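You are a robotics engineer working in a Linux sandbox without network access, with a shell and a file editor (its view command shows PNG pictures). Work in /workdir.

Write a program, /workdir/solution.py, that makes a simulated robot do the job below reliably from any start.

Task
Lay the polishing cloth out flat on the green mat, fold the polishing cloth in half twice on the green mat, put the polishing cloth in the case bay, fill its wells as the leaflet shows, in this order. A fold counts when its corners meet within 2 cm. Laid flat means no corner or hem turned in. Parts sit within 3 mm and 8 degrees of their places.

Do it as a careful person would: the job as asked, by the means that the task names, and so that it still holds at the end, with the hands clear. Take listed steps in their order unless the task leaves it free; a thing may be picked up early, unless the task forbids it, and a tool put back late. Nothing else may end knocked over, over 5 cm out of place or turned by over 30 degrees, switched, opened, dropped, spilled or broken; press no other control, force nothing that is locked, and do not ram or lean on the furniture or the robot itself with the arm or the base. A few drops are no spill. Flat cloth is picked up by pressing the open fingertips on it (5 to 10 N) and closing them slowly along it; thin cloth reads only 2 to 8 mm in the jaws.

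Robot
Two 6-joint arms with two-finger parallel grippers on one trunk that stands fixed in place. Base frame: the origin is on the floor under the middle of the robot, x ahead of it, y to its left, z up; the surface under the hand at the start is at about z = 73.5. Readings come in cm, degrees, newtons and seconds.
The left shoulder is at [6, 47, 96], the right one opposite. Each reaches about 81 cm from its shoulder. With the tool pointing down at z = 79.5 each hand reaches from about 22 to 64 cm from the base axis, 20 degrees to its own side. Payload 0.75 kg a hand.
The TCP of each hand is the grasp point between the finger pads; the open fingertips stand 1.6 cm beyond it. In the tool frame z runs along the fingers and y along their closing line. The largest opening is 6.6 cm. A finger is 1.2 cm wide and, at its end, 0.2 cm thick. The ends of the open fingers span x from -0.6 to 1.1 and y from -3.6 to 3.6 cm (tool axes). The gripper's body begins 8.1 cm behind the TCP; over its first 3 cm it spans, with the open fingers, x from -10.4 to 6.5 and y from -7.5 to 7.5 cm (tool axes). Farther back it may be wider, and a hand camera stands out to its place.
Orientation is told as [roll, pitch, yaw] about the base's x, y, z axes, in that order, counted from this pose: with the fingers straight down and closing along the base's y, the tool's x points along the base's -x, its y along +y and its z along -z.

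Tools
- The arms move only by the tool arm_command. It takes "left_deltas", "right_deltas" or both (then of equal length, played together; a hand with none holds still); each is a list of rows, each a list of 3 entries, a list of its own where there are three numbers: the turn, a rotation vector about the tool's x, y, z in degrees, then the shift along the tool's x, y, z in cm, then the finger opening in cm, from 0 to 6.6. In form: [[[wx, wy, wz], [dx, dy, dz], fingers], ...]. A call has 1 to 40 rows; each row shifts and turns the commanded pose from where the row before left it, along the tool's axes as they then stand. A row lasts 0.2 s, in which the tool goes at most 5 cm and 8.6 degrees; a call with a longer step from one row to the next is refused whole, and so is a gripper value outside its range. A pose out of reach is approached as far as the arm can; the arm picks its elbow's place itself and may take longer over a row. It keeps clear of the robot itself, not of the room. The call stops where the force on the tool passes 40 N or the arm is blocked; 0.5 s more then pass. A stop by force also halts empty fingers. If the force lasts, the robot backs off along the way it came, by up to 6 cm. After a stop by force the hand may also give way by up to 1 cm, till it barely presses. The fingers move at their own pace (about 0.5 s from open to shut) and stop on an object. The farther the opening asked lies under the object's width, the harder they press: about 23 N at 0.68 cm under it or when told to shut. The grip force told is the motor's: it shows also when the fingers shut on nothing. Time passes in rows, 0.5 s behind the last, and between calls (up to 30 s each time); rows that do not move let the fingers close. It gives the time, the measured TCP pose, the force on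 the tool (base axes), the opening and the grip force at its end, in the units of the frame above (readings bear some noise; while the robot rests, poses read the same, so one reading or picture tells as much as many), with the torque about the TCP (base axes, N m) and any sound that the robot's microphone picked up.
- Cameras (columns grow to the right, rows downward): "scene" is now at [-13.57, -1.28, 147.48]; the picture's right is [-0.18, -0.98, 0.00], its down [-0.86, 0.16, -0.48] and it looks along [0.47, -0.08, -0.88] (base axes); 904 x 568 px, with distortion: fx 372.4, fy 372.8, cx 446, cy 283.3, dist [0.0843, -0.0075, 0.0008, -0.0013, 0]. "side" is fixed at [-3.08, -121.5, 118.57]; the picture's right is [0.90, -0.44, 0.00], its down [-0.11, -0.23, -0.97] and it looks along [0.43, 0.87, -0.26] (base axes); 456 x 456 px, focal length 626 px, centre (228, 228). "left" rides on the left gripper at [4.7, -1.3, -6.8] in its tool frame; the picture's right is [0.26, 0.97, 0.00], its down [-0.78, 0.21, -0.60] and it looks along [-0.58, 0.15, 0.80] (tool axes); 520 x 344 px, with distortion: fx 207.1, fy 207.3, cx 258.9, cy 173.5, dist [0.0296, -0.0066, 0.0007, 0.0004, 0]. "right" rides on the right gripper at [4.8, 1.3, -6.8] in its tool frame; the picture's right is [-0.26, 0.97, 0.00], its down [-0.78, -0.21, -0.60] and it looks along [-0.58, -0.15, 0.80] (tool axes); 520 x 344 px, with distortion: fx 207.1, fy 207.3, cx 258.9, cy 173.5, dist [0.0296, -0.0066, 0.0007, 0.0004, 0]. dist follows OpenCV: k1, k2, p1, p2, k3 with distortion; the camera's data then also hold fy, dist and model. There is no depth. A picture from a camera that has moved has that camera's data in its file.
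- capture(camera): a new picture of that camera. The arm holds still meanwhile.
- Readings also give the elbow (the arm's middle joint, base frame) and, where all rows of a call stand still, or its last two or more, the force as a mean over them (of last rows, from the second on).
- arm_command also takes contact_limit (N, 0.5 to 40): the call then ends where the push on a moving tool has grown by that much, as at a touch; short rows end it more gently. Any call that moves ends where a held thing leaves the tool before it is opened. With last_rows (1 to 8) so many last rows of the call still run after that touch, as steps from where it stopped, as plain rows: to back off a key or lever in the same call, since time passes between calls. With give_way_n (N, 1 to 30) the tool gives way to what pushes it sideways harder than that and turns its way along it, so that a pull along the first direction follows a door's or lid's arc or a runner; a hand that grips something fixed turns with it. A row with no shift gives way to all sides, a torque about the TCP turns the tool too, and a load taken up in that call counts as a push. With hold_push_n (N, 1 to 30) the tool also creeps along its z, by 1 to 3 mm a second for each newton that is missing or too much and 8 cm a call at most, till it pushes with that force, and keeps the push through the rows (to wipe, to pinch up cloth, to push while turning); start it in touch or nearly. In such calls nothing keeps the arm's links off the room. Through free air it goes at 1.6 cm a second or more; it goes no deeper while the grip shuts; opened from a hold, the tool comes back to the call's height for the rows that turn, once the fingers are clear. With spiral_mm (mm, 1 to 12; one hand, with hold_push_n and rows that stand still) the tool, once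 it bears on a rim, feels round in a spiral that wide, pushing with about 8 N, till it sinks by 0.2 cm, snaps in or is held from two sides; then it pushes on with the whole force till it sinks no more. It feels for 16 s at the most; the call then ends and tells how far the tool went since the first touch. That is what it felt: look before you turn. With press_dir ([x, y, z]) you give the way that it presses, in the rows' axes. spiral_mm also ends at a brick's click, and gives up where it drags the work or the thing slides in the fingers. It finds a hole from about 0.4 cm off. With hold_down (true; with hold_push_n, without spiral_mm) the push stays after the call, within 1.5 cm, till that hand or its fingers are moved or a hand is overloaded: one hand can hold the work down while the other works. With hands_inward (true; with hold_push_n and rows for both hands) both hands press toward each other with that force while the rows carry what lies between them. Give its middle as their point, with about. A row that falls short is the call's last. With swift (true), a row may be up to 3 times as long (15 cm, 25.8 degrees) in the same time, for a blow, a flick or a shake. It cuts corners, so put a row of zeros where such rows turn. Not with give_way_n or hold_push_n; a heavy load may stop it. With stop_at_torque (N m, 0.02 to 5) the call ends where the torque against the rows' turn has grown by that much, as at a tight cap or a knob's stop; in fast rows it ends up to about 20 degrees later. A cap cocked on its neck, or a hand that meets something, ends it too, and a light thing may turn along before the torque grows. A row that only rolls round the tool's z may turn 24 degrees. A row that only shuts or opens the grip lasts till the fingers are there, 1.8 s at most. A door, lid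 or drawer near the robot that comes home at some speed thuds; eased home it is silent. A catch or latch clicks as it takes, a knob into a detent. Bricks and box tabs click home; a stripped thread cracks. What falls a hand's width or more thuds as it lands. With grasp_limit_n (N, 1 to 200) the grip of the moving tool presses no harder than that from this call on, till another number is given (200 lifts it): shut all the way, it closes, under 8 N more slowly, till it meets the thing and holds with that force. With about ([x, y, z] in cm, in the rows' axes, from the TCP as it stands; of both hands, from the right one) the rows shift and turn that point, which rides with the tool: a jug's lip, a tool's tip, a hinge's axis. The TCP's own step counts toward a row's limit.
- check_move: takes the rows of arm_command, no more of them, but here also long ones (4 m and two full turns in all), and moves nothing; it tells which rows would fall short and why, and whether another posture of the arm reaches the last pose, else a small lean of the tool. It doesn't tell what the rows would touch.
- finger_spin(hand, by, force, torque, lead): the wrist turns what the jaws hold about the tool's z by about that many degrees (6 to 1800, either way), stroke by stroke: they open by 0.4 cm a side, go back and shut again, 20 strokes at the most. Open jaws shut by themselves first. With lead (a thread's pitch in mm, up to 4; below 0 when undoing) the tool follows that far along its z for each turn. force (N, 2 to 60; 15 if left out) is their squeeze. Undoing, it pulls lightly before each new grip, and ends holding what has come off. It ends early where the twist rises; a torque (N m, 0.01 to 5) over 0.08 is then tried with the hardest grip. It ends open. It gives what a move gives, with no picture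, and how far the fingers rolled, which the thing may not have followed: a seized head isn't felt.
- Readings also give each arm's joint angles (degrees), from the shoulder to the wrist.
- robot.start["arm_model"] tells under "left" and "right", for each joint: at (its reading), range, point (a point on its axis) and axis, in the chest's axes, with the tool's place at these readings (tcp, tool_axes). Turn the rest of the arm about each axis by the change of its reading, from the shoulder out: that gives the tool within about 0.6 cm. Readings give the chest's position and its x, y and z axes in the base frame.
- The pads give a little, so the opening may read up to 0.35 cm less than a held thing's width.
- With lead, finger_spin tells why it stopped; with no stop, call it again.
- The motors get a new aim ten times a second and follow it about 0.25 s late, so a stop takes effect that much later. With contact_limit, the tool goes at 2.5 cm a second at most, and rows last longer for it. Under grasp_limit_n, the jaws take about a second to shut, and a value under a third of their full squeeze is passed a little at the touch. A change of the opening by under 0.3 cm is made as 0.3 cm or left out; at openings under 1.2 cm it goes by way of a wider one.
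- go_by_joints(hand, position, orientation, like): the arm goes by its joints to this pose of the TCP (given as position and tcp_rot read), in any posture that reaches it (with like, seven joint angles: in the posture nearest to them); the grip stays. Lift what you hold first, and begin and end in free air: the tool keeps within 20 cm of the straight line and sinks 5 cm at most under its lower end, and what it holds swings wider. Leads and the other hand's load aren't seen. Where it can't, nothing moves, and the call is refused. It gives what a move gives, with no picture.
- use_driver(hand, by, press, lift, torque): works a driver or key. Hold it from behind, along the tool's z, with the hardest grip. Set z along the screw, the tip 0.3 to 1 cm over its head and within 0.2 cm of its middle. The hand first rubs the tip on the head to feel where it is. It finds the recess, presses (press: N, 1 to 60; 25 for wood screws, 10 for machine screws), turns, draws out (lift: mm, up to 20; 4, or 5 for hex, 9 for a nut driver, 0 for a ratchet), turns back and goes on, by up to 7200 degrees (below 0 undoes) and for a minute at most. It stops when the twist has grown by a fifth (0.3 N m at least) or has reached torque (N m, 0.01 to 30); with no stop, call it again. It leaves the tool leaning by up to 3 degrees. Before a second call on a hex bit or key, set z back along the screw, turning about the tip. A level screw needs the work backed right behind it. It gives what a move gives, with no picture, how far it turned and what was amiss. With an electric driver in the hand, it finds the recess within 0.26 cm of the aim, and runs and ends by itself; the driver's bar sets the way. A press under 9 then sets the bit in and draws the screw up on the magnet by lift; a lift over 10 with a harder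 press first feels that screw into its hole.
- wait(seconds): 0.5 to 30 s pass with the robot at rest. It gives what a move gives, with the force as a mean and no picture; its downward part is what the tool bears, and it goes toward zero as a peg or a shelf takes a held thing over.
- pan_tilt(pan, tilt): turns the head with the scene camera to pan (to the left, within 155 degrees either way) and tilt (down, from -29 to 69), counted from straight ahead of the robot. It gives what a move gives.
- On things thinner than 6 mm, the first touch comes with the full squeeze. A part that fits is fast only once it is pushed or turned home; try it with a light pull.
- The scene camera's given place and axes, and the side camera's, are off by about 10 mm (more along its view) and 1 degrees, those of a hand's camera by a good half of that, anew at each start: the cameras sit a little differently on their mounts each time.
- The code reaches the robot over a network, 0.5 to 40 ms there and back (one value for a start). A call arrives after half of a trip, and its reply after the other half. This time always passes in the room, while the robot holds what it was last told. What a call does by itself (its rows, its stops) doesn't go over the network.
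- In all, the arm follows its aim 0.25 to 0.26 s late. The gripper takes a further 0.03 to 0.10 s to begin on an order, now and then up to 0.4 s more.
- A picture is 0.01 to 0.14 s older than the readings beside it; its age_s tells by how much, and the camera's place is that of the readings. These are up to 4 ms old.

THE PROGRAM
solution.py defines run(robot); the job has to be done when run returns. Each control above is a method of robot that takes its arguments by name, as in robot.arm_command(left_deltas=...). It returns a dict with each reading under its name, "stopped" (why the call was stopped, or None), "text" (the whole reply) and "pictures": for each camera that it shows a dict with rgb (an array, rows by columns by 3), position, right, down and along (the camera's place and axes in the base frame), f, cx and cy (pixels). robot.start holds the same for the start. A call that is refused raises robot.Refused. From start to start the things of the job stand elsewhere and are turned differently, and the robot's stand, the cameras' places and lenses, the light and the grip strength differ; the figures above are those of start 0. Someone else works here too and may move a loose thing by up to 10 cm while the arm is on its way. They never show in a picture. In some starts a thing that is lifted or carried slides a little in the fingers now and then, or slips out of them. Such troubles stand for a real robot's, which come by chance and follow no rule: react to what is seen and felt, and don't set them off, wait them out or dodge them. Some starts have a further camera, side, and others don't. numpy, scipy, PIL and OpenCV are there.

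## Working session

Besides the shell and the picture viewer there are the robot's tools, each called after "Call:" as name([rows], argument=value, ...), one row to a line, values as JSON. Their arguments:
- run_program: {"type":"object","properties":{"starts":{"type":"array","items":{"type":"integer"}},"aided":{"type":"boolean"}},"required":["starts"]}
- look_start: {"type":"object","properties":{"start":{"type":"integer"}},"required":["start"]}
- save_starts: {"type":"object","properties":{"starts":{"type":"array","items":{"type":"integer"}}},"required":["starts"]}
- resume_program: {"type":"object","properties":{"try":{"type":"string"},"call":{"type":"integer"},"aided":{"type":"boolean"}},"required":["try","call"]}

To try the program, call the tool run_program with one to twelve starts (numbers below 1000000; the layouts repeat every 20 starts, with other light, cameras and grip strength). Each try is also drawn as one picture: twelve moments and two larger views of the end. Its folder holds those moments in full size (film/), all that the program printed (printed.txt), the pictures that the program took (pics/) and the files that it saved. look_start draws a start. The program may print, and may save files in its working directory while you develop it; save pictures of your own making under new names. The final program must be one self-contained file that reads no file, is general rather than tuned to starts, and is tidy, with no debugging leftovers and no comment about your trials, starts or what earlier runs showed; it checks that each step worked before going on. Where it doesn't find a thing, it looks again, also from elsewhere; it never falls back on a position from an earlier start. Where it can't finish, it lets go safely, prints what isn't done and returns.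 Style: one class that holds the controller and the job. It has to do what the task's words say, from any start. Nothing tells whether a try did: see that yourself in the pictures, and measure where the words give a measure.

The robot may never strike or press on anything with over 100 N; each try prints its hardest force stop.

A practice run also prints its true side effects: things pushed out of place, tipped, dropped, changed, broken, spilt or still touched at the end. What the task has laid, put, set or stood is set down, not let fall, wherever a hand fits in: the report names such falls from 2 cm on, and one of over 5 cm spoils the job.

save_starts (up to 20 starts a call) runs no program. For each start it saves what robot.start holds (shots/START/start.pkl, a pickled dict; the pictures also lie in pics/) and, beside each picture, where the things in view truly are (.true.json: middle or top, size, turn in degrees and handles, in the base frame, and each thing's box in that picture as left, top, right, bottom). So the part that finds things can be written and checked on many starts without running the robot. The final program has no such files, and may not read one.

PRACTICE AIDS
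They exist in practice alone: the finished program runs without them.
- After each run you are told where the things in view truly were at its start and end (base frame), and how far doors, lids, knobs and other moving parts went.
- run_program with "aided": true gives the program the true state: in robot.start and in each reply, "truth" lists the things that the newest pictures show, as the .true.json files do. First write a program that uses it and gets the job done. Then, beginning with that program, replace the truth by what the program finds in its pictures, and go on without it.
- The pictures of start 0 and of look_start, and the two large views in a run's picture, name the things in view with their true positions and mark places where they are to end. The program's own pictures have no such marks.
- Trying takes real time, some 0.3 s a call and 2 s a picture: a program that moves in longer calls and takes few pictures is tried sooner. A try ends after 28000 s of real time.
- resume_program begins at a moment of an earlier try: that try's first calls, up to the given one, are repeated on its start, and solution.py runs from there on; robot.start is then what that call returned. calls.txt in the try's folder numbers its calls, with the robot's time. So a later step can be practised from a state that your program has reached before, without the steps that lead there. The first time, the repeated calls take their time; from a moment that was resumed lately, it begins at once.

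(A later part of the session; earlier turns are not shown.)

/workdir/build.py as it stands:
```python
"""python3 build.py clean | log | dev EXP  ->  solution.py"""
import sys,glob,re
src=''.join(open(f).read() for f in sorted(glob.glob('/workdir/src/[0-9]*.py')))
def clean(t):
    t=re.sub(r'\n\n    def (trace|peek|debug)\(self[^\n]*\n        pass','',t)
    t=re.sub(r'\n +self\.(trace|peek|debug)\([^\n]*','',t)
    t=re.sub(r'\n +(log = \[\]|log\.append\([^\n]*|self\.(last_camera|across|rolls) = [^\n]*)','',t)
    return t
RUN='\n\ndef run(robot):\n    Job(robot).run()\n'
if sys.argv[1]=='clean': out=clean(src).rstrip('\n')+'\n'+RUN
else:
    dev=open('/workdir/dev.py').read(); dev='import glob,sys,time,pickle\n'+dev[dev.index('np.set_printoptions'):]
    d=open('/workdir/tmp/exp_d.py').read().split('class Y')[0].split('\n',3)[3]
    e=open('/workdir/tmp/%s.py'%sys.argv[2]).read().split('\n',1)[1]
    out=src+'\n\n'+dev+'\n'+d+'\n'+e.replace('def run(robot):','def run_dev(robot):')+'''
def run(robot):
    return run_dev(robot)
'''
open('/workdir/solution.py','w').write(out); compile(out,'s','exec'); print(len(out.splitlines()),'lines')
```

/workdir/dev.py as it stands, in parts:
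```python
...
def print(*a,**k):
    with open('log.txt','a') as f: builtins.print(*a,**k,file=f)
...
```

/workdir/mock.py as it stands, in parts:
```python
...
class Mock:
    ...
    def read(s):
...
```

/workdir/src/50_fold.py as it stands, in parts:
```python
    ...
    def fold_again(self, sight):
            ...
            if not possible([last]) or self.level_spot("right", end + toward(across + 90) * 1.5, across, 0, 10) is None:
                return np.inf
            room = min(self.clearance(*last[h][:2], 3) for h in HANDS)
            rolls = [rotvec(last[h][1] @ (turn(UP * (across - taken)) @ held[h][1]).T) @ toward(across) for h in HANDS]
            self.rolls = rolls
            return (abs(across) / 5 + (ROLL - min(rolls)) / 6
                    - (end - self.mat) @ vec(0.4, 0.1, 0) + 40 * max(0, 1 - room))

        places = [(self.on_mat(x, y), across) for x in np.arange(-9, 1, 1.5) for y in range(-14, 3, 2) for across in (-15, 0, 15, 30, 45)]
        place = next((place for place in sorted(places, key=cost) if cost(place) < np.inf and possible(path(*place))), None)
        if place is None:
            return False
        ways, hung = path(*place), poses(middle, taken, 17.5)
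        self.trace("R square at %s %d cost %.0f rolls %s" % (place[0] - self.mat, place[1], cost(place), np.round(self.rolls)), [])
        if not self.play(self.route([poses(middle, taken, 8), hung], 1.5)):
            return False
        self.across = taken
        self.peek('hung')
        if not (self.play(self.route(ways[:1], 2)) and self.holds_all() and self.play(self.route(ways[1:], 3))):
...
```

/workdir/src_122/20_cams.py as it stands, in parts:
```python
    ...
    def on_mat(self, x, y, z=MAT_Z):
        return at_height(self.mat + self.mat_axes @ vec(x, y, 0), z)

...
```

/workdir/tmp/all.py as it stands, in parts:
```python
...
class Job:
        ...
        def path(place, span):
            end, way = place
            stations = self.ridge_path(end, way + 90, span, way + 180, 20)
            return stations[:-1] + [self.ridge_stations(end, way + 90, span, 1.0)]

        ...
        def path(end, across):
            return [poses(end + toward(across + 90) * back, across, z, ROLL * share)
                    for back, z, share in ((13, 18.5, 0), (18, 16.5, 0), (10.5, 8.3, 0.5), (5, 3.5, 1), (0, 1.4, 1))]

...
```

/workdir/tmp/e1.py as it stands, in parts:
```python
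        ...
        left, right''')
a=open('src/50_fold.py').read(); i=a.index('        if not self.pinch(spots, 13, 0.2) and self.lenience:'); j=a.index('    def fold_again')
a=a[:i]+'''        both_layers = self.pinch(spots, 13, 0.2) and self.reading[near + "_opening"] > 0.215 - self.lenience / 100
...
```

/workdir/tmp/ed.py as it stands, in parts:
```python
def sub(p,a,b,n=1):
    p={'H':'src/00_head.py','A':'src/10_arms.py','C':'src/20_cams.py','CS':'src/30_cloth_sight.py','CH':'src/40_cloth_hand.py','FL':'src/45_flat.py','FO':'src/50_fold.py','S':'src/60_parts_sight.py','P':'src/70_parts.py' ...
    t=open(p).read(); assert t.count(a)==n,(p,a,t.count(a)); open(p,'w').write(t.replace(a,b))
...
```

```bash
cd /workdir && python3 - <<'EOF'
p='src/20_cams.py'; t=open(p).read()
if not t.startswith('\n'): open(p,'w').write('\n'+t)
p='src/50_fold.py'; t=open(p).read()
a='''        places = [(self.on_mat(x, y), across) for x in np.arange(-9, 1, 1.5) for y in range(-14, 3, 2) for across in (-15, 0, 15, 30, 45)]
'''
b='''        places = [(self.on_mat(x, y), across)
                  for x, y, across in product(np.arange(-9, 1, 1.5), range(-14, 3, 2), range(-15, 46, 15))]
'''
assert a in t; open(p,'w').write(t.replace(a,b))
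EOF
python3 build.py dev exp_u && (START=800 timeout 200 python3 mock.py 120_start809 3,4,5,5,3,4,5,4,4 | tail -2); python3 build.py clean; cp -r src src_125; cp solution.py tmp/final_125.py; sed -n 453,460p solution.py; tail -5 solution.py; grep -n "PATIENCE" solution.py
```

```text
2531 lines
869 calls; 363 lines
no traceback
2271 lines
        for h in hands:
            if norm(self.pose(h)[0] - self.aim(h)[0]) > 2:
                self.command[h] = self.read_tcp(h)
                self.approach({h: self.parking(h)}, opening)

    # --------------------------------------------------------------- cameras

    @staticmethod
            print("Not done: " + "; ".join(missing) if missing else "All steps are done.")


def run(robot):
    Job(robot).run()
40:PATIENCE = 2000                     # seconds after which the cloth is not taken up again
1032:        return takewhile(lambda _: self.reading["clock"] < PATIENCE, tries)
```

Call:
run_program(starts=[912,913,914,915,916,917,918,919,920,921,922,923])

```text
start 912: the program ran to its end; ended at 2129 s after 1553 calls; force stops 5, the hardest at 40 N; side effects: none; picture: runs/125_start912/film.png
truly, at the start (base frame, cm): polishing cloth middle [50.8, 38.4, 75.1], its own corners [[52.9, 45.4, 74.0], [47.3, 39.9, 73.6], [49.0, 25.7, 73.8], [61.3, 42.4, 73.6]], 27% lying open; green mat top [51.0, 11.0, 73.7], turned -90.0 degrees; case bay top [56.5, -20.0, 73.9], turned -90.0 degrees; lens spray middle [41.3, -34.6, 77.9], turned -125.0 degrees; dust blower middle [42.2, -20.0, 77.9], turned -95.0 degrees; swab tube middle [50.9, -44.0, 77.3], turned -162.0 degrees; dusting brush middle [41.7, -12.5, 77.1], turned -78.0 degrees; grease pot middle [33.4, -24.7, 75.3], turned 11.0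 degrees; colour filter middle [34.7, -33.0, 75.1], turned -140.0 degrees; colour filter middle [34.5, -16.0, 75.1], turned 169.0 degrees; optics care case middle [56.5, -25.0, 74.7], turned -90.0 degrees; narrow copper plate middle [37.0, -44.5, 74.9], turned -90.0 degrees; wide copper plate middle [37.0, -49.5, 74.9], turned -90.0 degrees; plate rest middle [37.0, -53.5, 74.1], turned 0.0 degrees; lower cell frame middle [47.0, -55.0, 74.1], turned -90.0 degrees; wide copper plate middle [37.0, -56.3, 74.9], turned -90.0 degrees
truly, at the end (base frame, cm): polishing cloth middle [48.6, 8.2, 74.0], its own corners [[36.8, -3.0, 75.2], [60.9, -1.4, 74.1], [61.3, 23.5, 74.5], [32.5, 20.1, 74.9]], 81% lying open; green mat top [51.0, 11.0, 73.7], turned -90.0 degrees; case bay top [56.4, -21.0, 73.9], turned -90.0 degrees; lens spray middle [41.3, -34.6, 77.9], turned -125.0 degrees; dust blower middle [42.2, -20.0, 77.9], turned -95.0 degrees; swab tube middle [50.9, -44.0, 77.3], turned -162.0 degrees; dusting brush middle [41.7, -12.5, 77.1], turned -78.0 degrees; grease pot middle [33.4, -24.7, 75.3], turned 11.0 degrees; colour filter middle [34.7, -33.0, 75.1], turned -140.0 degrees; colour filter middle [34.5, -16.0, 75.1], turned 169.0 degrees; narrow copper plate middle [37.0, -44.5, 74.9], turned -90.0 degrees; wide copper plate middle [37.0, -49.5, 74.9], turned -90.0 degrees; wide copper plate middle [37.0, -56.3, 74.9], turned -90.0 degrees; plate rest middle [37.0, -53.5, 74.1], turned 0.0 degrees; narrow copper plate middle [37.0, -61.7, 74.9], turned -90.0 degrees; lower cell frame middle [47.0, -55.0, 74.1], turned -90.0 degrees
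Not done: lay the cloth flat; fold it twice; put it in the bay; seat the dust blower; seat the lens spray; seat the dusting brush; seat the swab tube; seat the grease pot; seat the green filter; seat the red filter

start 913: the program ran to its end; ended at 673 s after 544 calls; force stops 1, the hardest at 40 N; side effects: none; picture: runs/125_start913/film.png
truly, at the start (base frame, cm): polishing cloth middle [50.3, 35.8, 75.2], its own corners [[53.8, 40.3, 74.3], [46.8, 37.6, 73.6], [42.0, 27.9, 73.8], [62.1, 34.9, 73.6]], 27% lying open; green mat top [51.0, 11.0, 73.7], turned -90.0 degrees; case bay top [56.5, -20.0, 73.9], turned -90.0 degrees; lens spray middle [37.1, -23.0, 77.9], turned 18.0 degrees; dust blower middle [42.6, -17.0, 77.9], turned 162.0 degrees; swab tube middle [53.9, -43.8, 77.3], turned -106.0 degrees; dusting brush middle [34.7, -36.2, 77.1], turned 60.0 degrees; grease pot middle [32.2, -12.0, 75.3], turned -5.0 degrees; colour filter middle [40.2, -37.9, 75.1], turned -55.0 degrees; colour filter middle [41.6, -10.9, 75.1], turned -88.0 degrees; optics care case middle [56.5, -25.0, 74.7], turned -90.0 degrees; narrow copper plate middle [37.0, -44.5, 74.9], turned -90.0 degrees
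truly, at the end (base frame, cm): polishing cloth middle [55.9, -21.4, 74.3], its own corners [[62.3, -13.6, 74.5], [61.9, -14.2, 74.3], [62.6, -14.0, 74.0], [62.1, -13.6, 74.7]], 26% lying open; green mat top [51.0, 11.0, 73.7], turned -90.0 degrees; case bay top [56.4, -20.0, 73.9], turned -90.0 degrees; lens spray middle [63.6, -32.3, 78.3], turned 36.0 degrees; dust blower middle [63.5, -37.3, 78.3], turned 123.0 degrees; swab tube middle [58.2, -32.3, 77.7], turned -94.0 degrees; dusting brush middle [58.2, -37.2, 77.5], turned 51.0 degrees; grease pot middle [53.7, -34.8, 75.7], turned -42.0 degrees; colour filter middle [49.1, -32.3, 75.5], turned -58.0 degrees; colour filter middle [49.1, -37.2, 75.5], turned -125.0 degrees; narrow copper plate middle [37.0, -44.5, 74.9], turned -90.0 degrees; wide copper plate middle [37.0, -49.5, 74.9], turned -90.0 degrees; wide copper plate middle [37.0, -56.3, 74.9], turned -90.0 degrees; plate rest middle [37.0, -53.5, 74.1], turned 0.0 degrees; narrow copper plate middle [37.0, -61.7, 74.9], turned -90.0 degrees; lower cell frame middle [47.0, -55.0, 74.1], turned -90.0 degrees
All steps are done.

start 914: the program ran to its end; ended at 1174 s after 916 calls; force stops 0; side effects: none; picture: runs/125_start914/film.png
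truly, at the start (base frame, cm): polishing cloth middle [50.5, 41.1, 75.2], its own corners [[55.3, 47.3, 74.3], [47.7, 43.9, 73.6], [41.7, 31.7, 73.8], [60.2, 39.8, 73.6]], 26% lying open; green mat top [46.0, 16.0, 73.7], turned -90.0 degrees; case bay top [51.5, -15.0, 73.9], turned -90.0 degrees; lens spray middle [36.8, -15.5, 77.9], turned 145.0 degrees; dust blower middle [30.0, -13.3, 77.9], turned 38.0 degrees; swab tube middle [35.0, -6.5, 77.3], turned -136.0 degrees; dusting brush middle [35.0, -24.1, 77.1], turned -80.0 degrees; grease pot middle [29.6, -20.7, 75.3], turned 160.0 degrees; colour filter middle [29.1, -28.4, 75.1], turned -61.0 degrees; colour filter middle [36.7, -32.0, 75.1], turned 147.0 degrees; optics care case middle [51.5, -20.0, 74.7], turned -90.0 degrees; narrow copper plate middle [32.0, -39.5, 74.9], turned -90.0 degrees; wide copper plate middle [32.0, -44.5, 74.9], turned -90.0 degrees; plate rest middle [32.0, -48.5, 74.1], turned 0.0 degrees; wide copper plate middle [32.0, -51.3, 74.9], turned -90.0 degrees; lower cell frame middle [42.0, -50.0, 74.1], turned -90.0 degrees
truly, at the end (base frame, cm): polishing cloth middle [50.5, -15.2, 74.3], its own corners [[56.3, -7.6, 74.0], [56.1, -7.2, 74.0], [56.0, -7.2, 74.2], [55.6, -7.0, 75.2]], 26% lying open; green mat top [46.0, 16.0, 73.7], turned -90.0 degrees; case bay top [51.5, -15.0, 73.9], turned -90.0 degrees; lens spray middle [58.7, -27.1, 78.3], turned 151.0 degrees; dust blower middle [58.8, -32.2, 78.3], turned 20.0 degrees; swab tube middle [53.4, -27.2, 77.7], turned -178.0 degrees; dusting brush middle [53.3, -32.2, 77.5], turned -109.0 degrees; grease pot middle [48.9, -29.6, 75.7], turned 127.0 degrees; colour filter middle [44.3, -27.2, 75.5], turned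 -72.0 degrees; colour filter middle [44.4, -32.1, 75.5], turned 144.0 degrees; wide copper plate middle [32.0, -44.5, 74.9], turned -90.0 degrees; wide copper plate middle [32.0, -51.3, 74.9], turned -90.0 degrees; narrow copper plate middle [32.0, -39.5, 74.9], turned -90.0 degrees; plate rest middle [32.0, -48.5, 74.1], turned 0.0 degrees; narrow copper plate middle [32.0, -56.7, 74.9], turned -90.0 degrees; lower cell frame middle [42.0, -50.0, 74.1], turned -90.0 degrees
All steps are done.

start 915: the program ran to its end; ended at 592 s after 494 calls; force stops 0; side effects: none; picture: runs/125_start915/film.png
truly, at the start (base frame, cm): polishing cloth middle [54.4, 39.2, 75.1], its own corners [[57.9, 45.9, 74.3], [50.6, 40.5, 73.6], [47.6, 28.7, 73.8], [65.3, 40.9, 73.6]], 27% lying open; green mat top [51.0, 11.0, 73.7], turned -90.0 degrees; case bay top [56.5, -20.0, 73.9], turned -90.0 degrees; lens spray middle [41.5, -31.5, 77.9], turned 147.0 degrees; dust blower middle [34.7, -10.4, 77.9], turned 165.0 degrees; swab tube middle [37.0, -36.6, 77.3], turned 117.0 degrees; dusting brush middle [35.9, -29.3, 77.1], turned -44.0 degrees; grease pot middle [40.2, -17.7, 75.3], turned 22.0 degrees; colour filter middle [45.0, -45.2, 75.1], turned 88.0 degrees; colour filter middle [31.7, -20.9, 75.1], turned -53.0 degrees; optics care case middle [56.5, -25.0, 74.7], turned -90.0 degrees; narrow copper plate middle [37.0, -44.5, 74.9], turned -90.0 degrees
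truly, at the end (base frame, cm): polishing cloth middle [55.9, -20.8, 74.3], its own corners [[62.4, -12.9, 74.4], [61.9, -13.6, 74.2], [61.9, -13.2, 74.0], [62.0, -12.9, 74.5]], 26% lying open; green mat top [51.0, 11.0, 73.7], turned -90.0 degrees; case bay top [56.5, -20.0, 73.9], turned -90.0 degrees; lens spray middle [63.7, -32.2, 78.3], turned 178.0 degrees; dust blower middle [63.6, -37.2, 78.3], turned 126.0 degrees; swab tube middle [58.3, -32.2, 77.7], turned 115.0 degrees; dusting brush middle [58.4, -37.2, 77.5], turned -61.0 degrees; grease pot middle [53.9, -34.7, 75.7], turned -2.0 degrees; colour filter middle [49.4, -32.2, 75.5], turned 94.0 degrees; colour filter middle [49.3, -37.1, 75.5], turned -82.0 degrees; narrow copper plate middle [37.0, -44.5, 74.9], turned -90.0 degrees; wide copper plate middle [37.0, -49.5, 74.9], turned -90.0 degrees; wide copper plate middle [37.0, -56.3, 74.9], turned -90.0 degrees; plate rest middle [37.0, -53.5, 74.1], turned 0.0 degrees; narrow copper plate middle [37.0, -61.7, 74.9], turned -90.0 degrees; lower cell frame middle [47.0, -55.0, 74.1], turned -90.0 degrees
All steps are done.

start 916: the program ran to its end; ended at 822 s after 686 calls; force stops 1, the hardest at 40 N; side effects: none; picture: runs/125_start916/film.png
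truly, at the start (base frame, cm): polishing cloth middle [53.9, 31.5, 75.1], its own corners [[58.1, 37.3, 74.4], [50.8, 34.1, 73.6], [44.5, 22.0, 73.8], [65.3, 31.5, 73.6]], 29% lying open; green mat top [51.0, 6.0, 73.7], turned -90.0 degrees; case bay top [56.5, -25.0, 73.9], turned -90.0 degrees; lens spray middle [40.6, -23.8, 77.9], turned 167.0 degrees; dust blower middle [41.1, -33.0, 77.9], turned -13.0 degrees; swab tube middle [41.8, -40.3, 77.3], turned -88.0 degrees; dusting brush middle [33.5, -26.9, 77.1], turned 90.0 degrees; grease pot middle [31.8, -33.6, 75.3], turned 25.0 degrees; colour filter middle [59.1, -48.8, 75.1], turned -75.0 degrees; colour filter middle [41.4, -15.6, 75.1], turned 53.0 degrees; optics care case middle [56.5, -30.0, 74.7], turned -90.0 degrees; narrow copper plate middle [37.0, -49.5, 74.9], turned -90.0 degrees; wide copper plate middle [37.0, -54.5, 74.9], turned -90.0 degrees; plate rest middle [37.0, -58.5, 74.1], turned 0.0 degrees; lower cell frame middle [47.0, -60.0, 74.1], turned -90.0 degrees
truly, at the end (base frame, cm): polishing cloth middle [57.2, -26.5, 74.3], its own corners [[64.9, -19.9, 74.6], [64.8, -20.6, 74.4], [65.3, -21.1, 74.0], [64.8, -19.9, 74.7]], 26% lying open; green mat top [51.0, 6.0, 73.7], turned -90.0 degrees; case bay top [58.3, -26.2, 73.9], turned -104.0 degrees; lens spray middle [62.3, -39.8, 78.3], turned 177.0 degrees; dust blower middle [60.8, -43.7, 79.0], turned -47.0 degrees; swab tube middle [57.1, -38.4, 77.7], turned -94.0 degrees; dusting brush middle [55.8, -43.3, 77.5], turned 42.0 degrees; grease pot middle [52.3, -39.8, 75.7], turned 46.0 degrees; colour filter middle [48.5, -36.2, 75.9], turned -138.0 degrees; colour filter middle [47.2, -41.1, 75.5], turned -3.0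 degrees; narrow copper plate middle [37.0, -49.5, 74.9], turned -90.0 degrees; wide copper plate middle [37.0, -54.5, 74.9], turned -90.0 degrees; wide copper plate middle [37.0, -61.3, 74.9], turned -90.0 degrees; plate rest middle [37.0, -58.5, 74.1], turned 0.0 degrees; narrow copper plate middle [37.0, -66.7, 74.9], turned -90.0 degrees; lower cell frame middle [47.0, -60.0, 74.1], turned -90.0 degrees
All steps are done.

start 917: the program ran to its end; ended at 658 s after 516 calls; force stops 0; side effects: none; picture: runs/125_start917/film.png
truly, at the start (base frame, cm): polishing cloth middle [44.2, 39.7, 74.5], its own corners [[40.0, 45.7, 63.8], [41.1, 39.7, 73.6], [39.2, 27.4, 73.6], [52.0, 40.5, 73.6]], 22% lying open; green mat top [46.0, 6.0, 73.7], turned -90.0 degrees; case bay top [51.5, -25.0, 73.9], turned -90.0 degrees; lens spray middle [26.7, -16.2, 77.9], turned -145.0 degrees; dust blower middle [31.6, -36.1, 77.9], turned 172.0 degrees; swab tube middle [31.1, -28.8, 77.3], turned 33.0 degrees; dusting brush middle [38.8, -39.2, 77.1], turned -89.0 degrees; grease pot middle [33.9, -17.9, 75.3], turned -84.0 degrees; colour filter middle [27.8, -42.2, 75.1], turned -81.0 degrees; colour filter middle [36.7, -24.0, 75.1], turned -114.0 degrees; optics care case middle [51.5, -30.0, 74.7], turned -90.0 degrees; narrow copper plate middle [32.0, -49.5, 74.9], turned -90.0 degrees
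truly, at the end (base frame, cm): polishing cloth middle [50.7, -26.2, 74.3], its own corners [[56.8, -18.0, 74.4], [56.4, -18.6, 74.2], [56.5, -18.4, 74.0], [56.9, -18.3, 74.5]], 26% lying open; green mat top [46.0, 6.0, 73.7], turned -90.0 degrees; case bay top [51.5, -25.0, 73.9], turned -90.0 degrees; lens spray middle [58.8, -37.2, 78.3], turned -151.0 degrees; dust blower middle [58.7, -42.3, 78.3], turned 166.0 degrees; swab tube middle [53.4, -37.2, 77.7], turned 9.0 degrees; dusting brush middle [53.4, -42.1, 77.5], turned -95.0 degrees; grease pot middle [49.0, -39.7, 75.7], turned -116.0 degrees; colour filter middle [44.4, -37.3, 75.5], turned -78.0 degrees; colour filter middle [44.4, -42.3, 75.5], turned -145.0 degrees; narrow copper plate middle [32.0, -49.5, 74.9], turned -90.0 degrees; wide copper plate middle [32.0, -54.5, 74.9], turned -90.0 degrees; plate rest middle [32.0, -58.5, 74.1], turned 0.0 degrees; wide copper plate middle [32.0, -61.3, 74.9], turned -90.0 degrees; narrow copper plate middle [32.0, -66.7, 74.9], turned -90.0 degrees; lower cell frame middle [42.0, -60.0, 74.1], turned -90.0 degrees
All steps are done.

start 918: the program ran to its end; ended at 2128 s after 1669 calls; force stops 4, the hardest at 40 N; side effects: none; picture: runs/125_start918/film.png
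truly, at the start (base frame, cm): polishing cloth middle [54.7, 29.1, 75.2], its own corners [[58.4, 35.3, 74.8], [51.5, 30.9, 73.6], [46.8, 17.5, 73.8], [65.4, 31.6, 73.6]], 29% lying open; green mat top [51.0, 1.0, 73.7], turned -90.0 degrees; case bay top [56.5, -30.0, 73.9], turned -90.0 degrees; lens spray middle [42.5, -37.4, 77.9], turned -29.0 degrees; dust blower middle [39.7, -30.0, 77.9], turned 77.0 degrees; swab tube middle [30.9, -32.7, 77.3], turned 176.0 degrees; dusting brush middle [33.3, -27.3, 77.1], turned 138.0 degrees; grease pot middle [33.4, -38.2, 75.3], turned -158.0 degrees; colour filter middle [34.6, -45.6, 75.1], turned -137.0 degrees; colour filter middle [37.0, -22.0, 75.1], turned 104.0 degrees; optics care case middle [56.5, -35.0, 74.7], turned -90.0 degrees; narrow copper plate middle [37.0, -54.5, 74.9], turned -90.0 degrees; wide copper plate middle [37.0, -59.5, 74.9], turned -90.0 degrees; plate rest middle [37.0, -63.5, 74.1], turned 0.0 degrees; wide copper plate middle [37.0, -66.3, 74.9], turned -90.0 degrees
truly, at the end (base frame, cm): polishing cloth middle [42.4, 2.1, 74.0], its own corners [[56.0, 15.1, 73.8], [28.3, 15.9, 73.9], [27.5, -12.1, 75.0], [55.2, -12.8, 73.8]], 91% lying open; green mat top [51.0, 1.0, 73.7], turned -90.0 degrees; case bay top [56.5, -30.0, 73.9], turned -90.0 degrees; lens spray middle [42.5, -37.4, 77.9], turned -29.0 degrees; dust blower middle [39.7, -30.0, 77.9], turned 77.0 degrees; swab tube middle [30.9, -32.7, 77.3], turned 176.0 degrees; dusting brush middle [33.3, -27.3, 77.1], turned 138.0 degrees; grease pot middle [33.4, -38.2, 75.3], turned -158.0 degrees; colour filter middle [34.6, -45.6, 75.1], turned -137.0 degrees; colour filter middle [40.4, -22.4, 75.1], turned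 -7.0 degrees; narrow copper plate middle [37.0, -54.5, 74.9], turned -90.0 degrees; wide copper plate middle [37.0, -59.5, 74.9], turned -90.0 degrees; plate rest middle [37.0, -63.5, 74.1], turned 0.0 degrees; wide copper plate middle [37.0, -66.3, 74.9], turned -90.0 degrees; narrow copper plate middle [37.0, -71.7, 74.9], turned -90.0 degrees; lower cell frame middle [47.0, -65.0, 74.1], turned -90.0 degrees
Not done: lay the cloth flat; fold it twice; put it in the bay; seat the dust blower; seat the lens spray; seat the dusting brush; seat the swab tube; seat the grease pot; seat the green filter; seat the red filter

start 919: the program ran to its end; ended at 648 s after 516 calls; force stops 0; side effects: none; picture: runs/125_start919/film.png
truly, at the start (base frame, cm): polishing cloth middle [54.1, 36.4, 74.0], its own corners [[49.9, 42.3, 64.3], [50.6, 35.6, 73.6], [52.3, 21.6, 73.6], [65.8, 40.3, 70.2]], 29% lying open; green mat top [51.0, 1.0, 73.7], turned -90.0 degrees; case bay top [56.5, -30.0, 73.9], turned -90.0 degrees; lens spray middle [33.3, -28.9, 77.9], turned -7.0 degrees; dust blower middle [39.3, -36.7, 77.9], turned -105.0 degrees; swab tube middle [30.3, -50.6, 77.3], turned -45.0 degrees; dusting brush middle [41.6, -29.7, 77.1], turned -76.0 degrees; grease pot middle [38.9, -44.9, 75.3], turned -172.0 degrees; colour filter middle [31.4, -34.9, 75.1], turned -80.0 degrees; colour filter middle [37.0, -22.0, 75.1], turned 81.0 degrees; optics care case middle [56.5, -35.0, 74.7], turned -90.0 degrees; narrow copper plate middle [37.0, -54.5, 74.9], turned -90.0 degrees; wide copper plate middle [37.0, -59.5, 74.9], turned -90.0 degrees; plate rest middle [37.0, -63.5, 74.1], turned 0.0 degrees; wide copper plate middle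 [37.0, -66.3, 74.9], turned -90.0 degrees; lower cell frame middle [47.0, -65.0, 74.1], turned -90.0 degrees
truly, at the end (base frame, cm): polishing cloth middle [56.4, -32.0, 74.3], its own corners [[62.7, -24.0, 74.3], [62.5, -24.7, 74.2], [62.8, -24.5, 74.0], [62.2, -24.1, 74.5]], 26% lying open; green mat top [51.0, 1.0, 73.7], turned -90.0 degrees; case bay top [56.5, -30.2, 73.9], turned -90.0 degrees; lens spray middle [63.7, -42.4, 78.3], turned -85.0 degrees; dust blower middle [63.8, -47.3, 78.3], turned 147.0 degrees; swab tube middle [58.3, -42.4, 77.7], turned -31.0 degrees; dusting brush middle [58.3, -47.4, 77.5], turned -103.0 degrees; grease pot middle [53.9, -45.0, 75.7], turned -171.0 degrees; colour filter middle [49.3, -42.4, 75.5], turned -97.0 degrees; colour filter middle [49.2, -47.3, 75.5], turned 37.0 degrees; narrow copper plate middle [37.0, -54.5, 74.9], turned -90.0 degrees; wide copper plate middle [37.0, -59.5, 74.9], turned -90.0 degrees; plate rest middle [37.0, -63.5, 74.1], turned 0.0 degrees; wide copper plate middle [37.0, -66.3, 74.9], turned -90.0 degrees; narrow copper plate middle [37.0, -71.7, 74.9], turned -90.0 degrees; lower cell frame middle [47.0, -65.0, 74.1], turned -90.0 degrees
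All steps are done.

start 920: the program ran to its end; ended at 2049 s after 1640 calls; force stops 7, the hardest at 40 N; side effects: none; picture: runs/125_start920/film.png
truly, at the start (base frame, cm): polishing cloth middle [51.6, 38.3, 74.9], its own corners [[55.9, 45.3, 72.0], [48.5, 39.7, 73.6], [42.5, 30.1, 73.6], [62.6, 35.6, 73.6]], 27% lying open; green mat top [51.0, 6.0, 73.7], turned -90.0 degrees; case bay top [56.5, -25.0, 73.9], turned -90.0 degrees; lens spray middle [32.7, -27.9, 77.9], turned 76.0 degrees; dust blower middle [41.3, -27.2, 77.9], turned -83.0 degrees; swab tube middle [33.1, -17.2, 77.3], turned -169.0 degrees; dusting brush middle [42.0, -33.4, 77.1], turned -109.0 degrees; grease pot middle [41.3, -20.6, 75.3], turned 159.0 degrees; colour filter middle [36.6, -38.0, 75.1], turned -121.0 degrees; colour filter middle [49.2, -49.6, 75.1], turned 172.0 degrees; optics care case middle [56.5, -30.0, 74.7], turned -90.0 degrees; narrow copper plate middle [37.0, -49.5, 74.9], turned -90.0 degrees
truly, at the end (base frame, cm): polishing cloth middle [48.1, 6.8, 74.1], its own corners [[36.1, -9.8, 74.2], [63.6, -4.0, 73.8], [57.5, 17.1, 73.8], [34.4, 18.2, 75.8]], 89% lying open; green mat top [51.0, 6.0, 73.7], turned -90.0 degrees; case bay top [56.5, -25.1, 73.9], turned -90.0 degrees; lens spray middle [32.7, -27.9, 77.9], turned 76.0 degrees; dust blower middle [41.3, -27.2, 77.9], turned -83.0 degrees; swab tube middle [33.1, -17.2, 77.3], turned -169.0 degrees; dusting brush middle [42.0, -33.4, 77.1], turned -109.0 degrees; grease pot middle [41.3, -20.6, 75.3], turned 159.0 degrees; colour filter middle [36.6, -38.0, 75.1], turned -121.0 degrees; colour filter middle [49.2, -49.6, 75.1], turned 172.0 degrees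; narrow copper plate middle [37.0, -49.5, 74.9], turned -90.0 degrees; wide copper plate middle [37.0, -54.5, 74.9], turned -90.0 degrees; plate rest middle [37.0, -58.5, 74.1], turned 0.0 degrees; wide copper plate middle [37.0, -61.3, 74.9], turned -90.0 degrees; narrow copper plate middle [37.0, -66.7, 74.9], turned -90.0 degrees; lower cell frame middle [47.0, -60.0, 74.1], turned -90.0 degrees
Not done: lay the cloth flat; fold it twice; put it in the bay; seat the dust blower; seat the lens spray; seat the dusting brush; seat the swab tube; seat the grease pot; seat the green filter; seat the red filter

start 921: the program ran to its end; ended at 644 s after 511 calls; force stops 0; side effects: none; picture: runs/125_start921/film.png
truly, at the start (base frame, cm): polishing cloth middle [57.3, 41.9, 75.0], its own corners [[62.3, 47.9, 74.1], [54.1, 44.9, 73.6], [45.7, 33.3, 74.2], [68.7, 41.2, 73.6]], 32% lying open; green mat top [51.0, 16.0, 73.7], turned -90.0 degrees; case bay top [56.5, -15.0, 73.9], turned -90.0 degrees; lens spray middle [42.1, -30.5, 77.9], turned -99.0 degrees; dust blower middle [40.8, -15.4, 77.9], turned -153.0 degrees; swab tube middle [33.8, -9.8, 77.3], turned 54.0 degrees; dusting brush middle [32.0, -18.3, 77.1], turned -76.0 degrees; grease pot middle [38.0, -21.5, 75.3], turned -94.0 degrees; colour filter middle [40.7, -8.1, 75.1], turned 174.0 degrees; colour filter middle [35.4, -27.6, 75.1], turned -119.0 degrees; narrow copper plate middle [37.0, -39.5, 74.9], turned -90.0 degrees; optics care case middle [56.5, -20.0, 74.7], turned -90.0 degrees; wide copper plate middle [37.0, -44.5, 74.9], turned -90.0 degrees
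truly, at the end (base frame, cm): polishing cloth middle [54.6, -16.0, 74.4], its own corners [[60.1, -7.4, 74.6], [59.6, -7.8, 74.4], [59.9, -7.7, 74.0], [59.6, -7.3, 74.7]], 26% lying open; green mat top [51.0, 16.0, 73.7], turned -90.0 degrees; case bay top [56.5, -15.2, 73.9], turned -90.0 degrees; lens spray middle [63.6, -27.5, 78.3], turned -67.0 degrees; dust blower middle [63.5, -32.4, 78.3], turned 180.0 degrees; swab tube middle [58.2, -27.5, 77.7], turned 11.0 degrees; dusting brush middle [58.2, -32.4, 77.5], turned -110.0 degrees; grease pot middle [53.7, -29.9, 75.7], turned -123.0 degrees; colour filter middle [49.3, -27.4, 75.5], turned 147.0 degrees; colour filter middle [49.1, -32.4, 75.5], turned -134.0 degrees; wide copper plate middle [37.0, -44.5, 74.9], turned -90.0 degrees; wide copper plate middle [37.0, -51.3, 74.9], turned -90.0 degrees; narrow copper plate middle [37.0, -39.5, 74.9], turned -90.0 degrees; plate rest middle [37.0, -48.5, 74.1], turned 0.0 degrees; narrow copper plate middle [37.0, -56.7, 74.9], turned -90.0 degrees; lower cell frame middle [47.0, -50.0, 74.1], turned -90.0 degrees
All steps are done.

start 922: the program ran to its end; ended at 769 s after 594 calls; force stops 1, the hardest at 40 N; side effects: none; picture: runs/125_start922/film.png
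truly, at the start (base frame, cm): polishing cloth middle [46.0, 44.3, 74.4], its own corners [[39.6, 51.6, 64.7], [42.0, 45.5, 73.6], [42.3, 31.7, 73.6], [53.0, 46.0, 73.8]], 24% lying open; green mat top [46.0, 11.0, 73.7], turned -90.0 degrees; case bay top [51.5, -20.0, 73.9], turned -90.0 degrees; lens spray middle [27.3, -31.9, 77.9], turned 96.0 degrees; dust blower middle [34.7, -25.3, 77.9], turned -6.0 degrees; swab tube middle [39.6, -44.9, 77.3], turned 174.0 degrees; dusting brush middle [33.4, -31.0, 77.1], turned 92.0 degrees; grease pot middle [27.3, -12.3, 75.3], turned -8.0 degrees; colour filter middle [34.8, -18.8, 75.1], turned -117.0 degrees; colour filter middle [34.9, -37.1, 75.1], turned 33.0 degrees; optics care case middle [51.5, -25.0, 74.7], turned -90.0 degrees; narrow copper plate middle [32.0, -44.5, 74.9], turned -90.0 degrees; wide copper plate middle [32.0, -49.5, 74.9], turned -90.0 degrees; plate rest middle [32.0, -53.5, 74.1], turned 0.0 degrees; lower cell frame middle [42.0, -55.0, 74.1], turned -90.0 degrees; wide copper plate middle [32.0, -56.3, 74.9], turned -90.0 degrees
truly, at the end (base frame, cm): polishing cloth middle [51.0, -21.6, 74.3], its own corners [[57.6, -13.7, 74.2], [57.3, -14.5, 74.1], [58.2, -15.6, 74.0], [57.0, -13.7, 74.5]], 27% lying open; green mat top [46.0, 11.0, 73.7], turned -90.0 degrees; case bay top [51.5, -20.0, 73.9], turned -90.0 degrees; lens spray middle [58.7, -32.2, 78.3], turned 104.0 degrees; dust blower middle [58.6, -37.2, 78.3], turned -32.0 degrees; swab tube middle [53.3, -32.2, 77.7], turned 178.0 degrees; dusting brush middle [53.3, -37.2, 77.5], turned 72.0 degrees; grease pot middle [48.8, -34.7, 75.7], turned -61.0 degrees; colour filter middle [44.3, -32.2, 75.5], turned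 -140.0 degrees; colour filter middle [44.2, -37.2, 75.5], turned 28.0 degrees; wide copper plate middle [32.0, -49.5, 74.9], turned -90.0 degrees; narrow copper plate middle [32.0, -44.5, 74.9], turned -90.0 degrees; wide copper plate middle [32.0, -56.3, 74.9], turned -90.0 degrees; plate rest middle [32.0, -53.5, 74.1], turned 0.0 degrees; narrow copper plate middle [32.0, -61.7, 74.9], turned -90.0 degrees; lower cell frame middle [42.0, -55.0, 74.1], turned -90.0 degrees
All steps are done.

start 923: the program ran to its end; ended at 852 s after 698 calls; force stops 1, the hardest at 40 N; side effects: none; picture: runs/125_start923/film.png
truly, at the start (base frame, cm): polishing cloth middle [47.6, 26.2, 75.3], its own corners [[50.8, 33.6, 75.0], [44.9, 27.6, 73.6], [42.4, 13.7, 74.6], [55.5, 28.4, 73.6]], 23% lying open; green mat top [46.0, 6.0, 73.7], turned -90.0 degrees; case bay top [51.5, -25.0, 73.9], turned -90.0 degrees; lens spray middle [34.1, -27.6, 77.9], turned -39.0 degrees; dust blower middle [36.2, -18.2, 77.9], turned -57.0 degrees; swab tube middle [36.8, -34.3, 77.3], turned -85.0 degrees; dusting brush middle [32.0, -42.7, 77.1], turned -41.0 degrees; grease pot middle [41.4, -48.8, 75.3], turned -94.0 degrees; colour filter middle [26.9, -31.6, 75.1], turned -22.0 degrees; colour filter middle [27.8, -20.5, 75.1], turned -107.0 degrees; optics care case middle [51.5, -30.0, 74.7], turned -90.0 degrees; narrow copper plate middle [32.0, -49.5, 74.9], turned -90.0 degrees; wide copper plate middle [32.0, -54.5, 74.9], turned -90.0 degrees; leaflet middle [78.1, -18.3, 86.8], turned -89.0 degrees
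truly, at the end (base frame, cm): polishing cloth middle [51.2, -26.0, 74.3], its own corners [[57.8, -18.2, 74.3], [57.7, -18.8, 74.1], [57.9, -18.9, 74.0], [57.5, -18.7, 74.5]], 26% lying open; green mat top [46.0, 6.0, 73.7], turned -90.0 degrees; case bay top [51.3, -25.0, 73.9], turned -90.0 degrees; lens spray middle [58.5, -37.3, 78.3], turned -13.0 degrees; dust blower middle [58.4, -42.3, 78.3], turned -99.0 degrees; swab tube middle [53.0, -37.2, 77.7], turned -96.0 degrees; dusting brush middle [53.0, -42.2, 77.5], turned -46.0 degrees; grease pot middle [48.6, -39.7, 75.7], turned -81.0 degrees; colour filter middle [43.9, -37.2, 75.5], turned -24.0 degrees; colour filter middle [43.9, -42.1, 75.5], turned -152.0 degrees; narrow copper plate middle [32.0, -49.5, 74.9], turned -90.0 degrees; wide copper plate middle [32.0, -54.5, 74.9], turned -90.0 degrees; plate rest middle [32.0, -58.5, 74.1], turned 0.0 degrees; wide copper plate middle [32.0, -61.3, 74.9], turned -90.0 degrees; narrow copper plate middle [32.0, -66.7, 74.9], turned -90.0 degrees; lower cell frame middle [42.0, -60.0, 74.1], turned -90.0 degrees
All steps are done.
```

```bash
cd /workdir; ls runs/125_start916 runs/125_start916/pics | tail -90 | tr '\n' ' '; echo; sed -n '400,690p' runs/125_start916/calls.txt | awk '{printf "%s %s %s %s | ", $1,$2,$4,$5} NR%8==0{print ""}'
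```

```text
465_right.json 465_right.png 468_right.json 468_right.png 489_right.json 489_right.png 492_scene.json 492_scene.png 494_right.json 494_right.png 497_right.json 497_right.png 509_right.json 509_right.png 513_right.json 513_right.png 516_right.json 516_right.png 532_right.json 532_right.png 534_scene.json 534_scene.png 536_right.json 536_right.png 539_right.json 539_right.png 550_right.json 550_right.png 554_right.json 554_right.png 557_right.json 557_right.png 572_right.json 572_right.png 574_scene.json 574_scene.png 576_right.json 576_right.png 579_right.json 579_right.png 589_right.json 589_right.png 593_right.json 593_right.png 596_right.json 596_right.png 613_right.json 613_right.png 615_scene.json 615_scene.png 617_right.json 617_right.png 620_right.json 620_right.png 629_right.json 629_right.png 633_right.json 633_right.png 636_right.json 636_right.png 652_right.json 652_right.png 654_scene.json 654_scene.png 656_right.json 656_right.png 659_right.json 659_right.png 667_right.json 667_right.png 671_right.json 671_right.png 674_right.json 674_right.png 688_right.json 688_right.png 691_scene.json 691_scene.png 693_right.json 693_right.png 696_right.json 696_right.png 704_right.json 704_right.png 708_right.json 708_right.png 711_right.json 711_right.png 728_right.json 728_right.png 
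400 505.9 arm_command  | 401 507.0 arm_command  | 402 507.7 arm_command  | 403 508.6 arm_command  | 404 509.6 arm_command  | 405 510.5 arm_command  | 406 511.2 arm_command  | 407 513.8 arm_command  | 
408 513.8 capture  | 409 517.2 arm_command  | 410 517.2 capture  | 411 518.4 arm_command  | 412 519.1 arm_command  | 413 519.1 capture  | 414 519.9 arm_command  | 415 520.6 arm_command  | 
416 521.3 arm_command  | 417 522.0 arm_command  | 418 522.8 arm_command  | 419 523.5 arm_command  | 420 524.2 arm_command  | 421 525.0 arm_command  | 422 526.8 arm_command  | 423 528.3 arm_command  | 
424 530.5 arm_command  | 425 530.5 capture  | 426 532.0 arm_command  | 427 532.8 arm_command  | 428 533.5 arm_command  | 429 533.5 capture  | 430 534.5 arm_command  | 431 535.2 arm_command  | 
432 535.2 capture  | 433 538.1 arm_command  | 434 541.6 arm_command  | 435 545.0 arm_command  | 436 548.3 arm_command  | 437 551.6 arm_command  | 438 555.0 arm_command  | 439 558.7 arm_command  | 
440 559.4 arm_command  | 441 560.1 arm_command  | 442 560.9 arm_command  | 443 561.6 arm_command  | 444 562.3 arm_command  | 445 563.0 arm_command  | 446 564.2 arm_command  | 447 564.9 arm_command  | 
448 565.8 arm_command  | 449 567.0 arm_command  | 450 567.9 arm_command  | 451 568.6 arm_command  | 452 568.6 capture  | 453 571.9 arm_command  | 454 571.9 capture  | 455 575.4 arm_command  | 
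456 575.4 capture  | 457 576.3 arm_command  | 458 577.1 arm_command  | 459 577.1 capture  | 460 577.8 arm_command  | 461 578.5 arm_command  | 462 579.3 arm_command  | 463 580.0 arm_command  | 
464 580.7 arm_command  | 465 581.5 arm_command  | 466 582.3 arm_command  | 467 583.0 arm_command  | 468 584.3 arm_command  | 469 585.9 arm_command  | 470 588.2 arm_command  | 471 588.2 capture  | 
472 589.7 arm_command  | 473 590.5 arm_command  | 474 591.2 arm_command  | 475 591.2 capture  | 476 592.3 arm_command  | 477 593.1 arm_command  | 478 593.1 capture  | 479 596.1 arm_command  | 
480 599.4 arm_command  | 481 603.1 arm_command  | 482 603.9 arm_command  | 483 604.6 arm_command  | 484 605.3 arm_command  | 485 606.0 arm_command  | 486 606.8 arm_command  | 487 607.9 arm_command  | 
488 608.6 arm_command  | 489 609.3 arm_command  | 490 610.3 arm_command  | 491 611.2 arm_command  | 492 612.1 arm_command  | 493 612.1 capture  | 494 615.8 arm_command  | 495 615.8 capture  | 
496 619.0 arm_command  | 497 619.0 capture  | 498 620.0 arm_command  | 499 620.7 arm_command  | 500 620.7 capture  | 501 621.5 arm_command  | 502 622.2 arm_command  | 503 623.0 arm_command  | 
504 623.7 arm_command  | 505 624.4 arm_command  | 506 625.1 arm_command  | 507 625.8 arm_command  | 508 627.2 arm_command  | 509 628.7 arm_command  | 510 631.1 arm_command  | 511 631.1 capture  | 
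512 632.4 arm_command  | 513 633.3 arm_command  | 514 634.0 arm_command  | 515 634.0 capture  | 516 635.1 arm_command  | 517 635.9 arm_command  | 518 635.9 capture  | 519 638.8 arm_command  | 
520 642.1 arm_command  | 521 646.0 arm_command  | 522 646.8 arm_command  | 523 647.5 arm_command  | 524 648.2 arm_command  | 525 648.9 arm_command  | 526 650.1 arm_command  | 527 650.8 arm_command  | 
528 651.5 arm_command  | 529 652.4 arm_command  | 530 653.4 arm_command  | 531 654.3 arm_command  | 532 654.3 capture  | 533 657.4 arm_command  | 534 657.4 capture  | 535 660.4 arm_command  | 
536 660.4 capture  | 537 661.3 arm_command  | 538 662.1 arm_command  | 539 662.1 capture  | 540 662.8 arm_command  | 541 663.5 arm_command  | 542 664.3 arm_command  | 543 665.0 arm_command  | 
544 665.7 arm_command  | 545 666.5 arm_command  | 546 667.8 arm_command  | 547 669.3 arm_command  | 548 671.3 arm_command  | 549 671.3 capture  | 550 672.7 arm_command  | 551 673.4 arm_command  | 
552 674.1 arm_command  | 553 674.1 capture  | 554 675.1 arm_command  | 555 675.9 arm_command  | 556 675.9 capture  | 557 678.9 arm_command  | 558 682.4 arm_command  | 559 685.7 arm_command  | 
560 689.5 arm_command  | 561 690.2 arm_command  | 562 690.9 arm_command  | 563 691.6 arm_command  | 564 692.3 arm_command  | 565 693.1 arm_command  | 566 694.0 arm_command  | 567 694.7 arm_command  | 
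568 695.6 arm_command  | 569 696.6 arm_command  | 570 697.5 arm_command  | 571 698.2 arm_command  | 572 698.2 capture  | 573 701.3 arm_command  | 574 701.3 capture  | 575 704.2 arm_command  | 
576 704.2 capture  | 577 705.4 arm_command  | 578 706.1 arm_command  | 579 706.1 capture  | 580 706.9 arm_command  | 581 707.6 arm_command  | 582 708.4 arm_command  | 583 709.1 arm_command  | 
584 709.8 arm_command  | 585 711.1 arm_command  | 586 712.6 arm_command  | 587 714.8 arm_command  | 588 714.8 capture  | 589 716.4 arm_command  | 590 717.1 arm_command  | 591 717.8 arm_command  | 
592 717.8 capture  | 593 718.7 arm_command  | 594 719.4 arm_command  | 595 719.4 capture  | 596 722.3 arm_command  | 597 725.9 arm_command  | 598 729.6 arm_command  | 599 730.3 arm_command  | 
600 731.0 arm_command  | 601 731.8 arm_command  | 602 732.5 arm_command  | 603 733.2 arm_command  | 604 734.4 arm_command  | 605 735.1 arm_command  | 606 735.8 arm_command  | 607 736.7 arm_command  | 
608 737.7 arm_command  | 609 738.4 arm_command  | 610 738.4 capture  | 611 741.2 arm_command  | 612 741.2 capture  | 613 744.7 arm_command  | 614 744.7 capture  | 615 745.9 arm_command  | 
616 746.8 arm_command  | 617 746.8 capture  | 618 747.8 arm_command  | 619 748.5 arm_command  | 620 749.2 arm_command  | 621 749.9 arm_command  | 622 751.3 arm_command  | 623 752.8 arm_command  | 
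624 755.1 arm_command  | 625 755.2 capture  | 626 756.4 arm_command  | 627 757.2 arm_command  | 628 757.9 arm_command  | 629 757.9 capture  | 630 758.8 arm_command  | 631 759.5 arm_command  | 
632 759.5 capture  | 633 762.4 arm_command  | 634 765.9 arm_command  | 635 769.6 arm_command  | 636 770.4 arm_command  | 637 771.1 arm_command  | 638 771.8 arm_command  | 639 772.5 arm_command  | 
640 773.7 arm_command  | 641 774.4 arm_command  | 642 775.1 arm_command  | 643 776.0 arm_command  | 644 777.0 arm_command  | 645 777.7 arm_command  | 646 777.7 capture  | 647 780.4 arm_command  | 
648 780.4 capture  | 649 783.8 arm_command  | 650 783.8 capture  | 651 785.0 arm_command  | 652 785.7 arm_command  | 653 785.7 capture  | 654 786.5 arm_command  | 655 787.2 arm_command  | 
656 787.9 arm_command  | 657 788.6 arm_command  | 658 790.0 arm_command  | 659 791.5 arm_command  | 660 794.3 arm_command  | 661 794.3 capture  | 662 795.6 arm_command  | 663 796.3 arm_command  | 
664 797.0 arm_command  | 665 797.0 capture  | 666 797.9 arm_command  | 667 798.6 arm_command  | 668 798.7 capture  | 669 801.6 arm_command  | 670 805.1 arm_command  | 671 808.8 arm_command  | 
672 809.5 arm_command  | 673 810.3 arm_command  | 674 811.0 arm_command  | 675 811.7 arm_command  | 676 812.5 arm_command  | 677 813.2 arm_command  | 678 813.9 arm_command  | 679 815.0 arm_command  | 
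680 815.8 arm_command  | 681 816.5 arm_command  | 682 817.4 arm_command  | 683 818.5 arm_command  | 684 819.3 arm_command  | 685 819.3 capture  | 686 822.1 arm_command  | 
```

View /workdir/runs/125_start916/film.png

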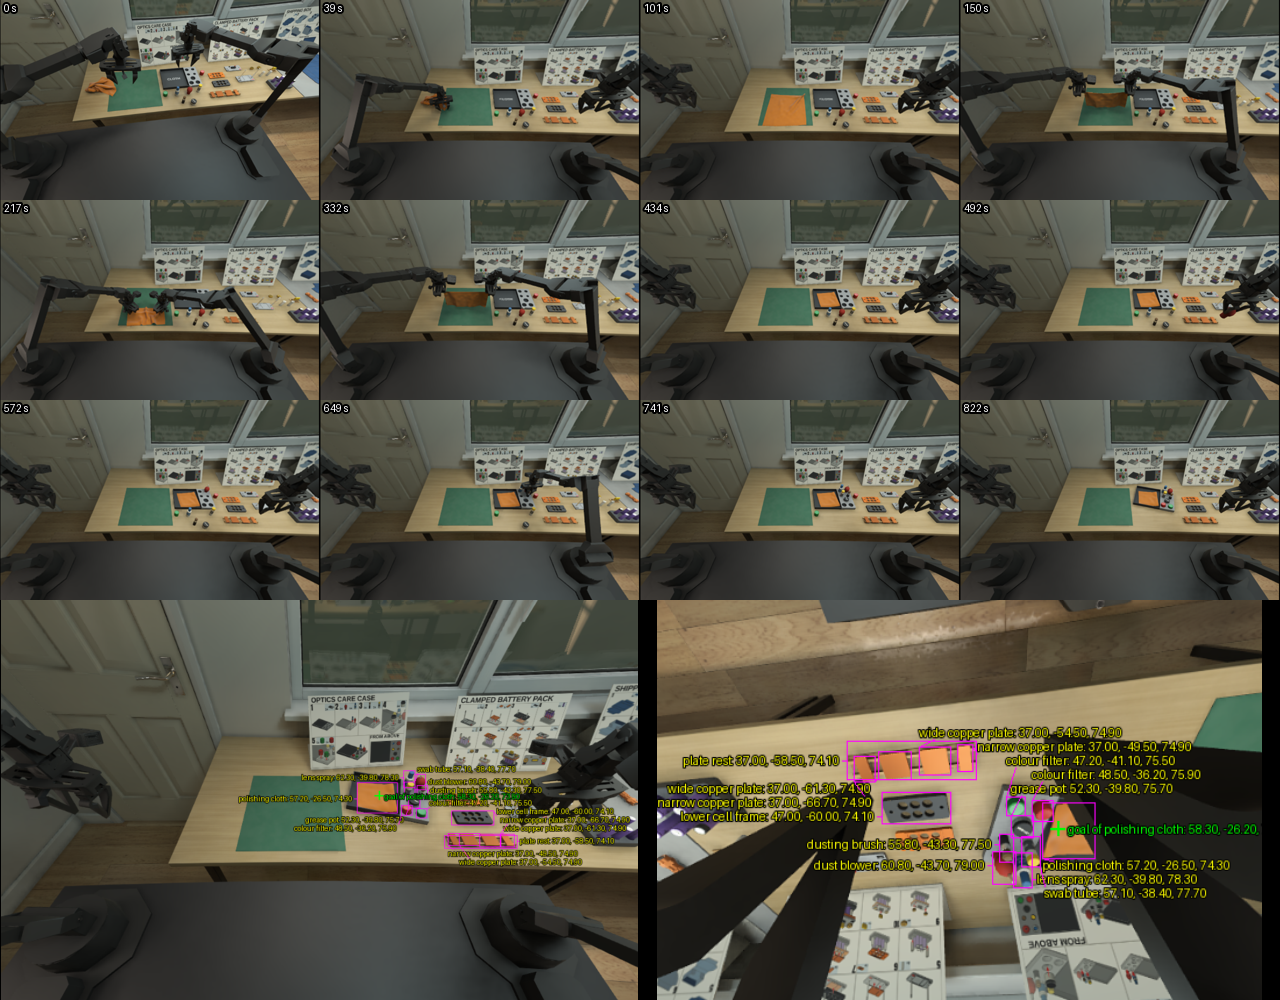

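```bash
cd /workdir && python3 - <<'EOF'
import glob,cv2,numpy as np,json,os
for st in (912,918,920):
    fs=sorted(glob.glob('runs/125_start%d/pics/*scene.png'%st)+glob.glob('runs/125_start%d/pics/*scene.jpg'%st), key=lambda f:int(os.path.basename(f).split('_')[0]))
    print(st,len(fs))
    tiles=[]
    for f in fs[2:]:
        im=cv2.imread(f); h,w=im.shape[:2]
        t=cv2.resize(im[int(h*0.28):int(h*0.78),int(w*0.27):int(w*0.70)],(180,132),interpolation=cv2.INTER_AREA)
        cv2.putText(t,os.path.basename(f).split('_')[0],(2,12),0,0.45,(255,255,255),1); tiles.append(t)
    while len(tiles)%10: tiles.append(tiles[0]*0)
    cv2.imwrite('tmp/m125_%d.png'%st,np.vstack([np.hstack(tiles[i:i+10]) for i in range(0,len(tiles),10)]))
EOF
```

```text
912 58
918 56
920 54
```

```bash
cd /workdir && python3 - <<'EOF'
import glob,cv2,numpy as np,os
fs=sorted(glob.glob('runs/125_start916/pics/*.png'), key=lambda f:int(os.path.basename(f).split('_')[0]))[-16:]
tiles=[]
for f in fs:
    im=cv2.imread(f); h,w=im.shape[:2]
    if 'scene' in f: im=im[int(h*0.38):int(h*0.68),int(w*0.5):int(w*0.78)]
    t=cv2.resize(im,(440,292),interpolation=cv2.INTER_CUBIC)
    cv2.putText(t,os.path.basename(f)[:-4],(2,14),0,0.55,(0,255,255),1); tiles.append(t)
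cv2.imwrite('tmp/m916.png',np.vstack([np.hstack(tiles[i:i+4]) for i in range(0,16,4)]))
EOF
```

```text
(no output)
```

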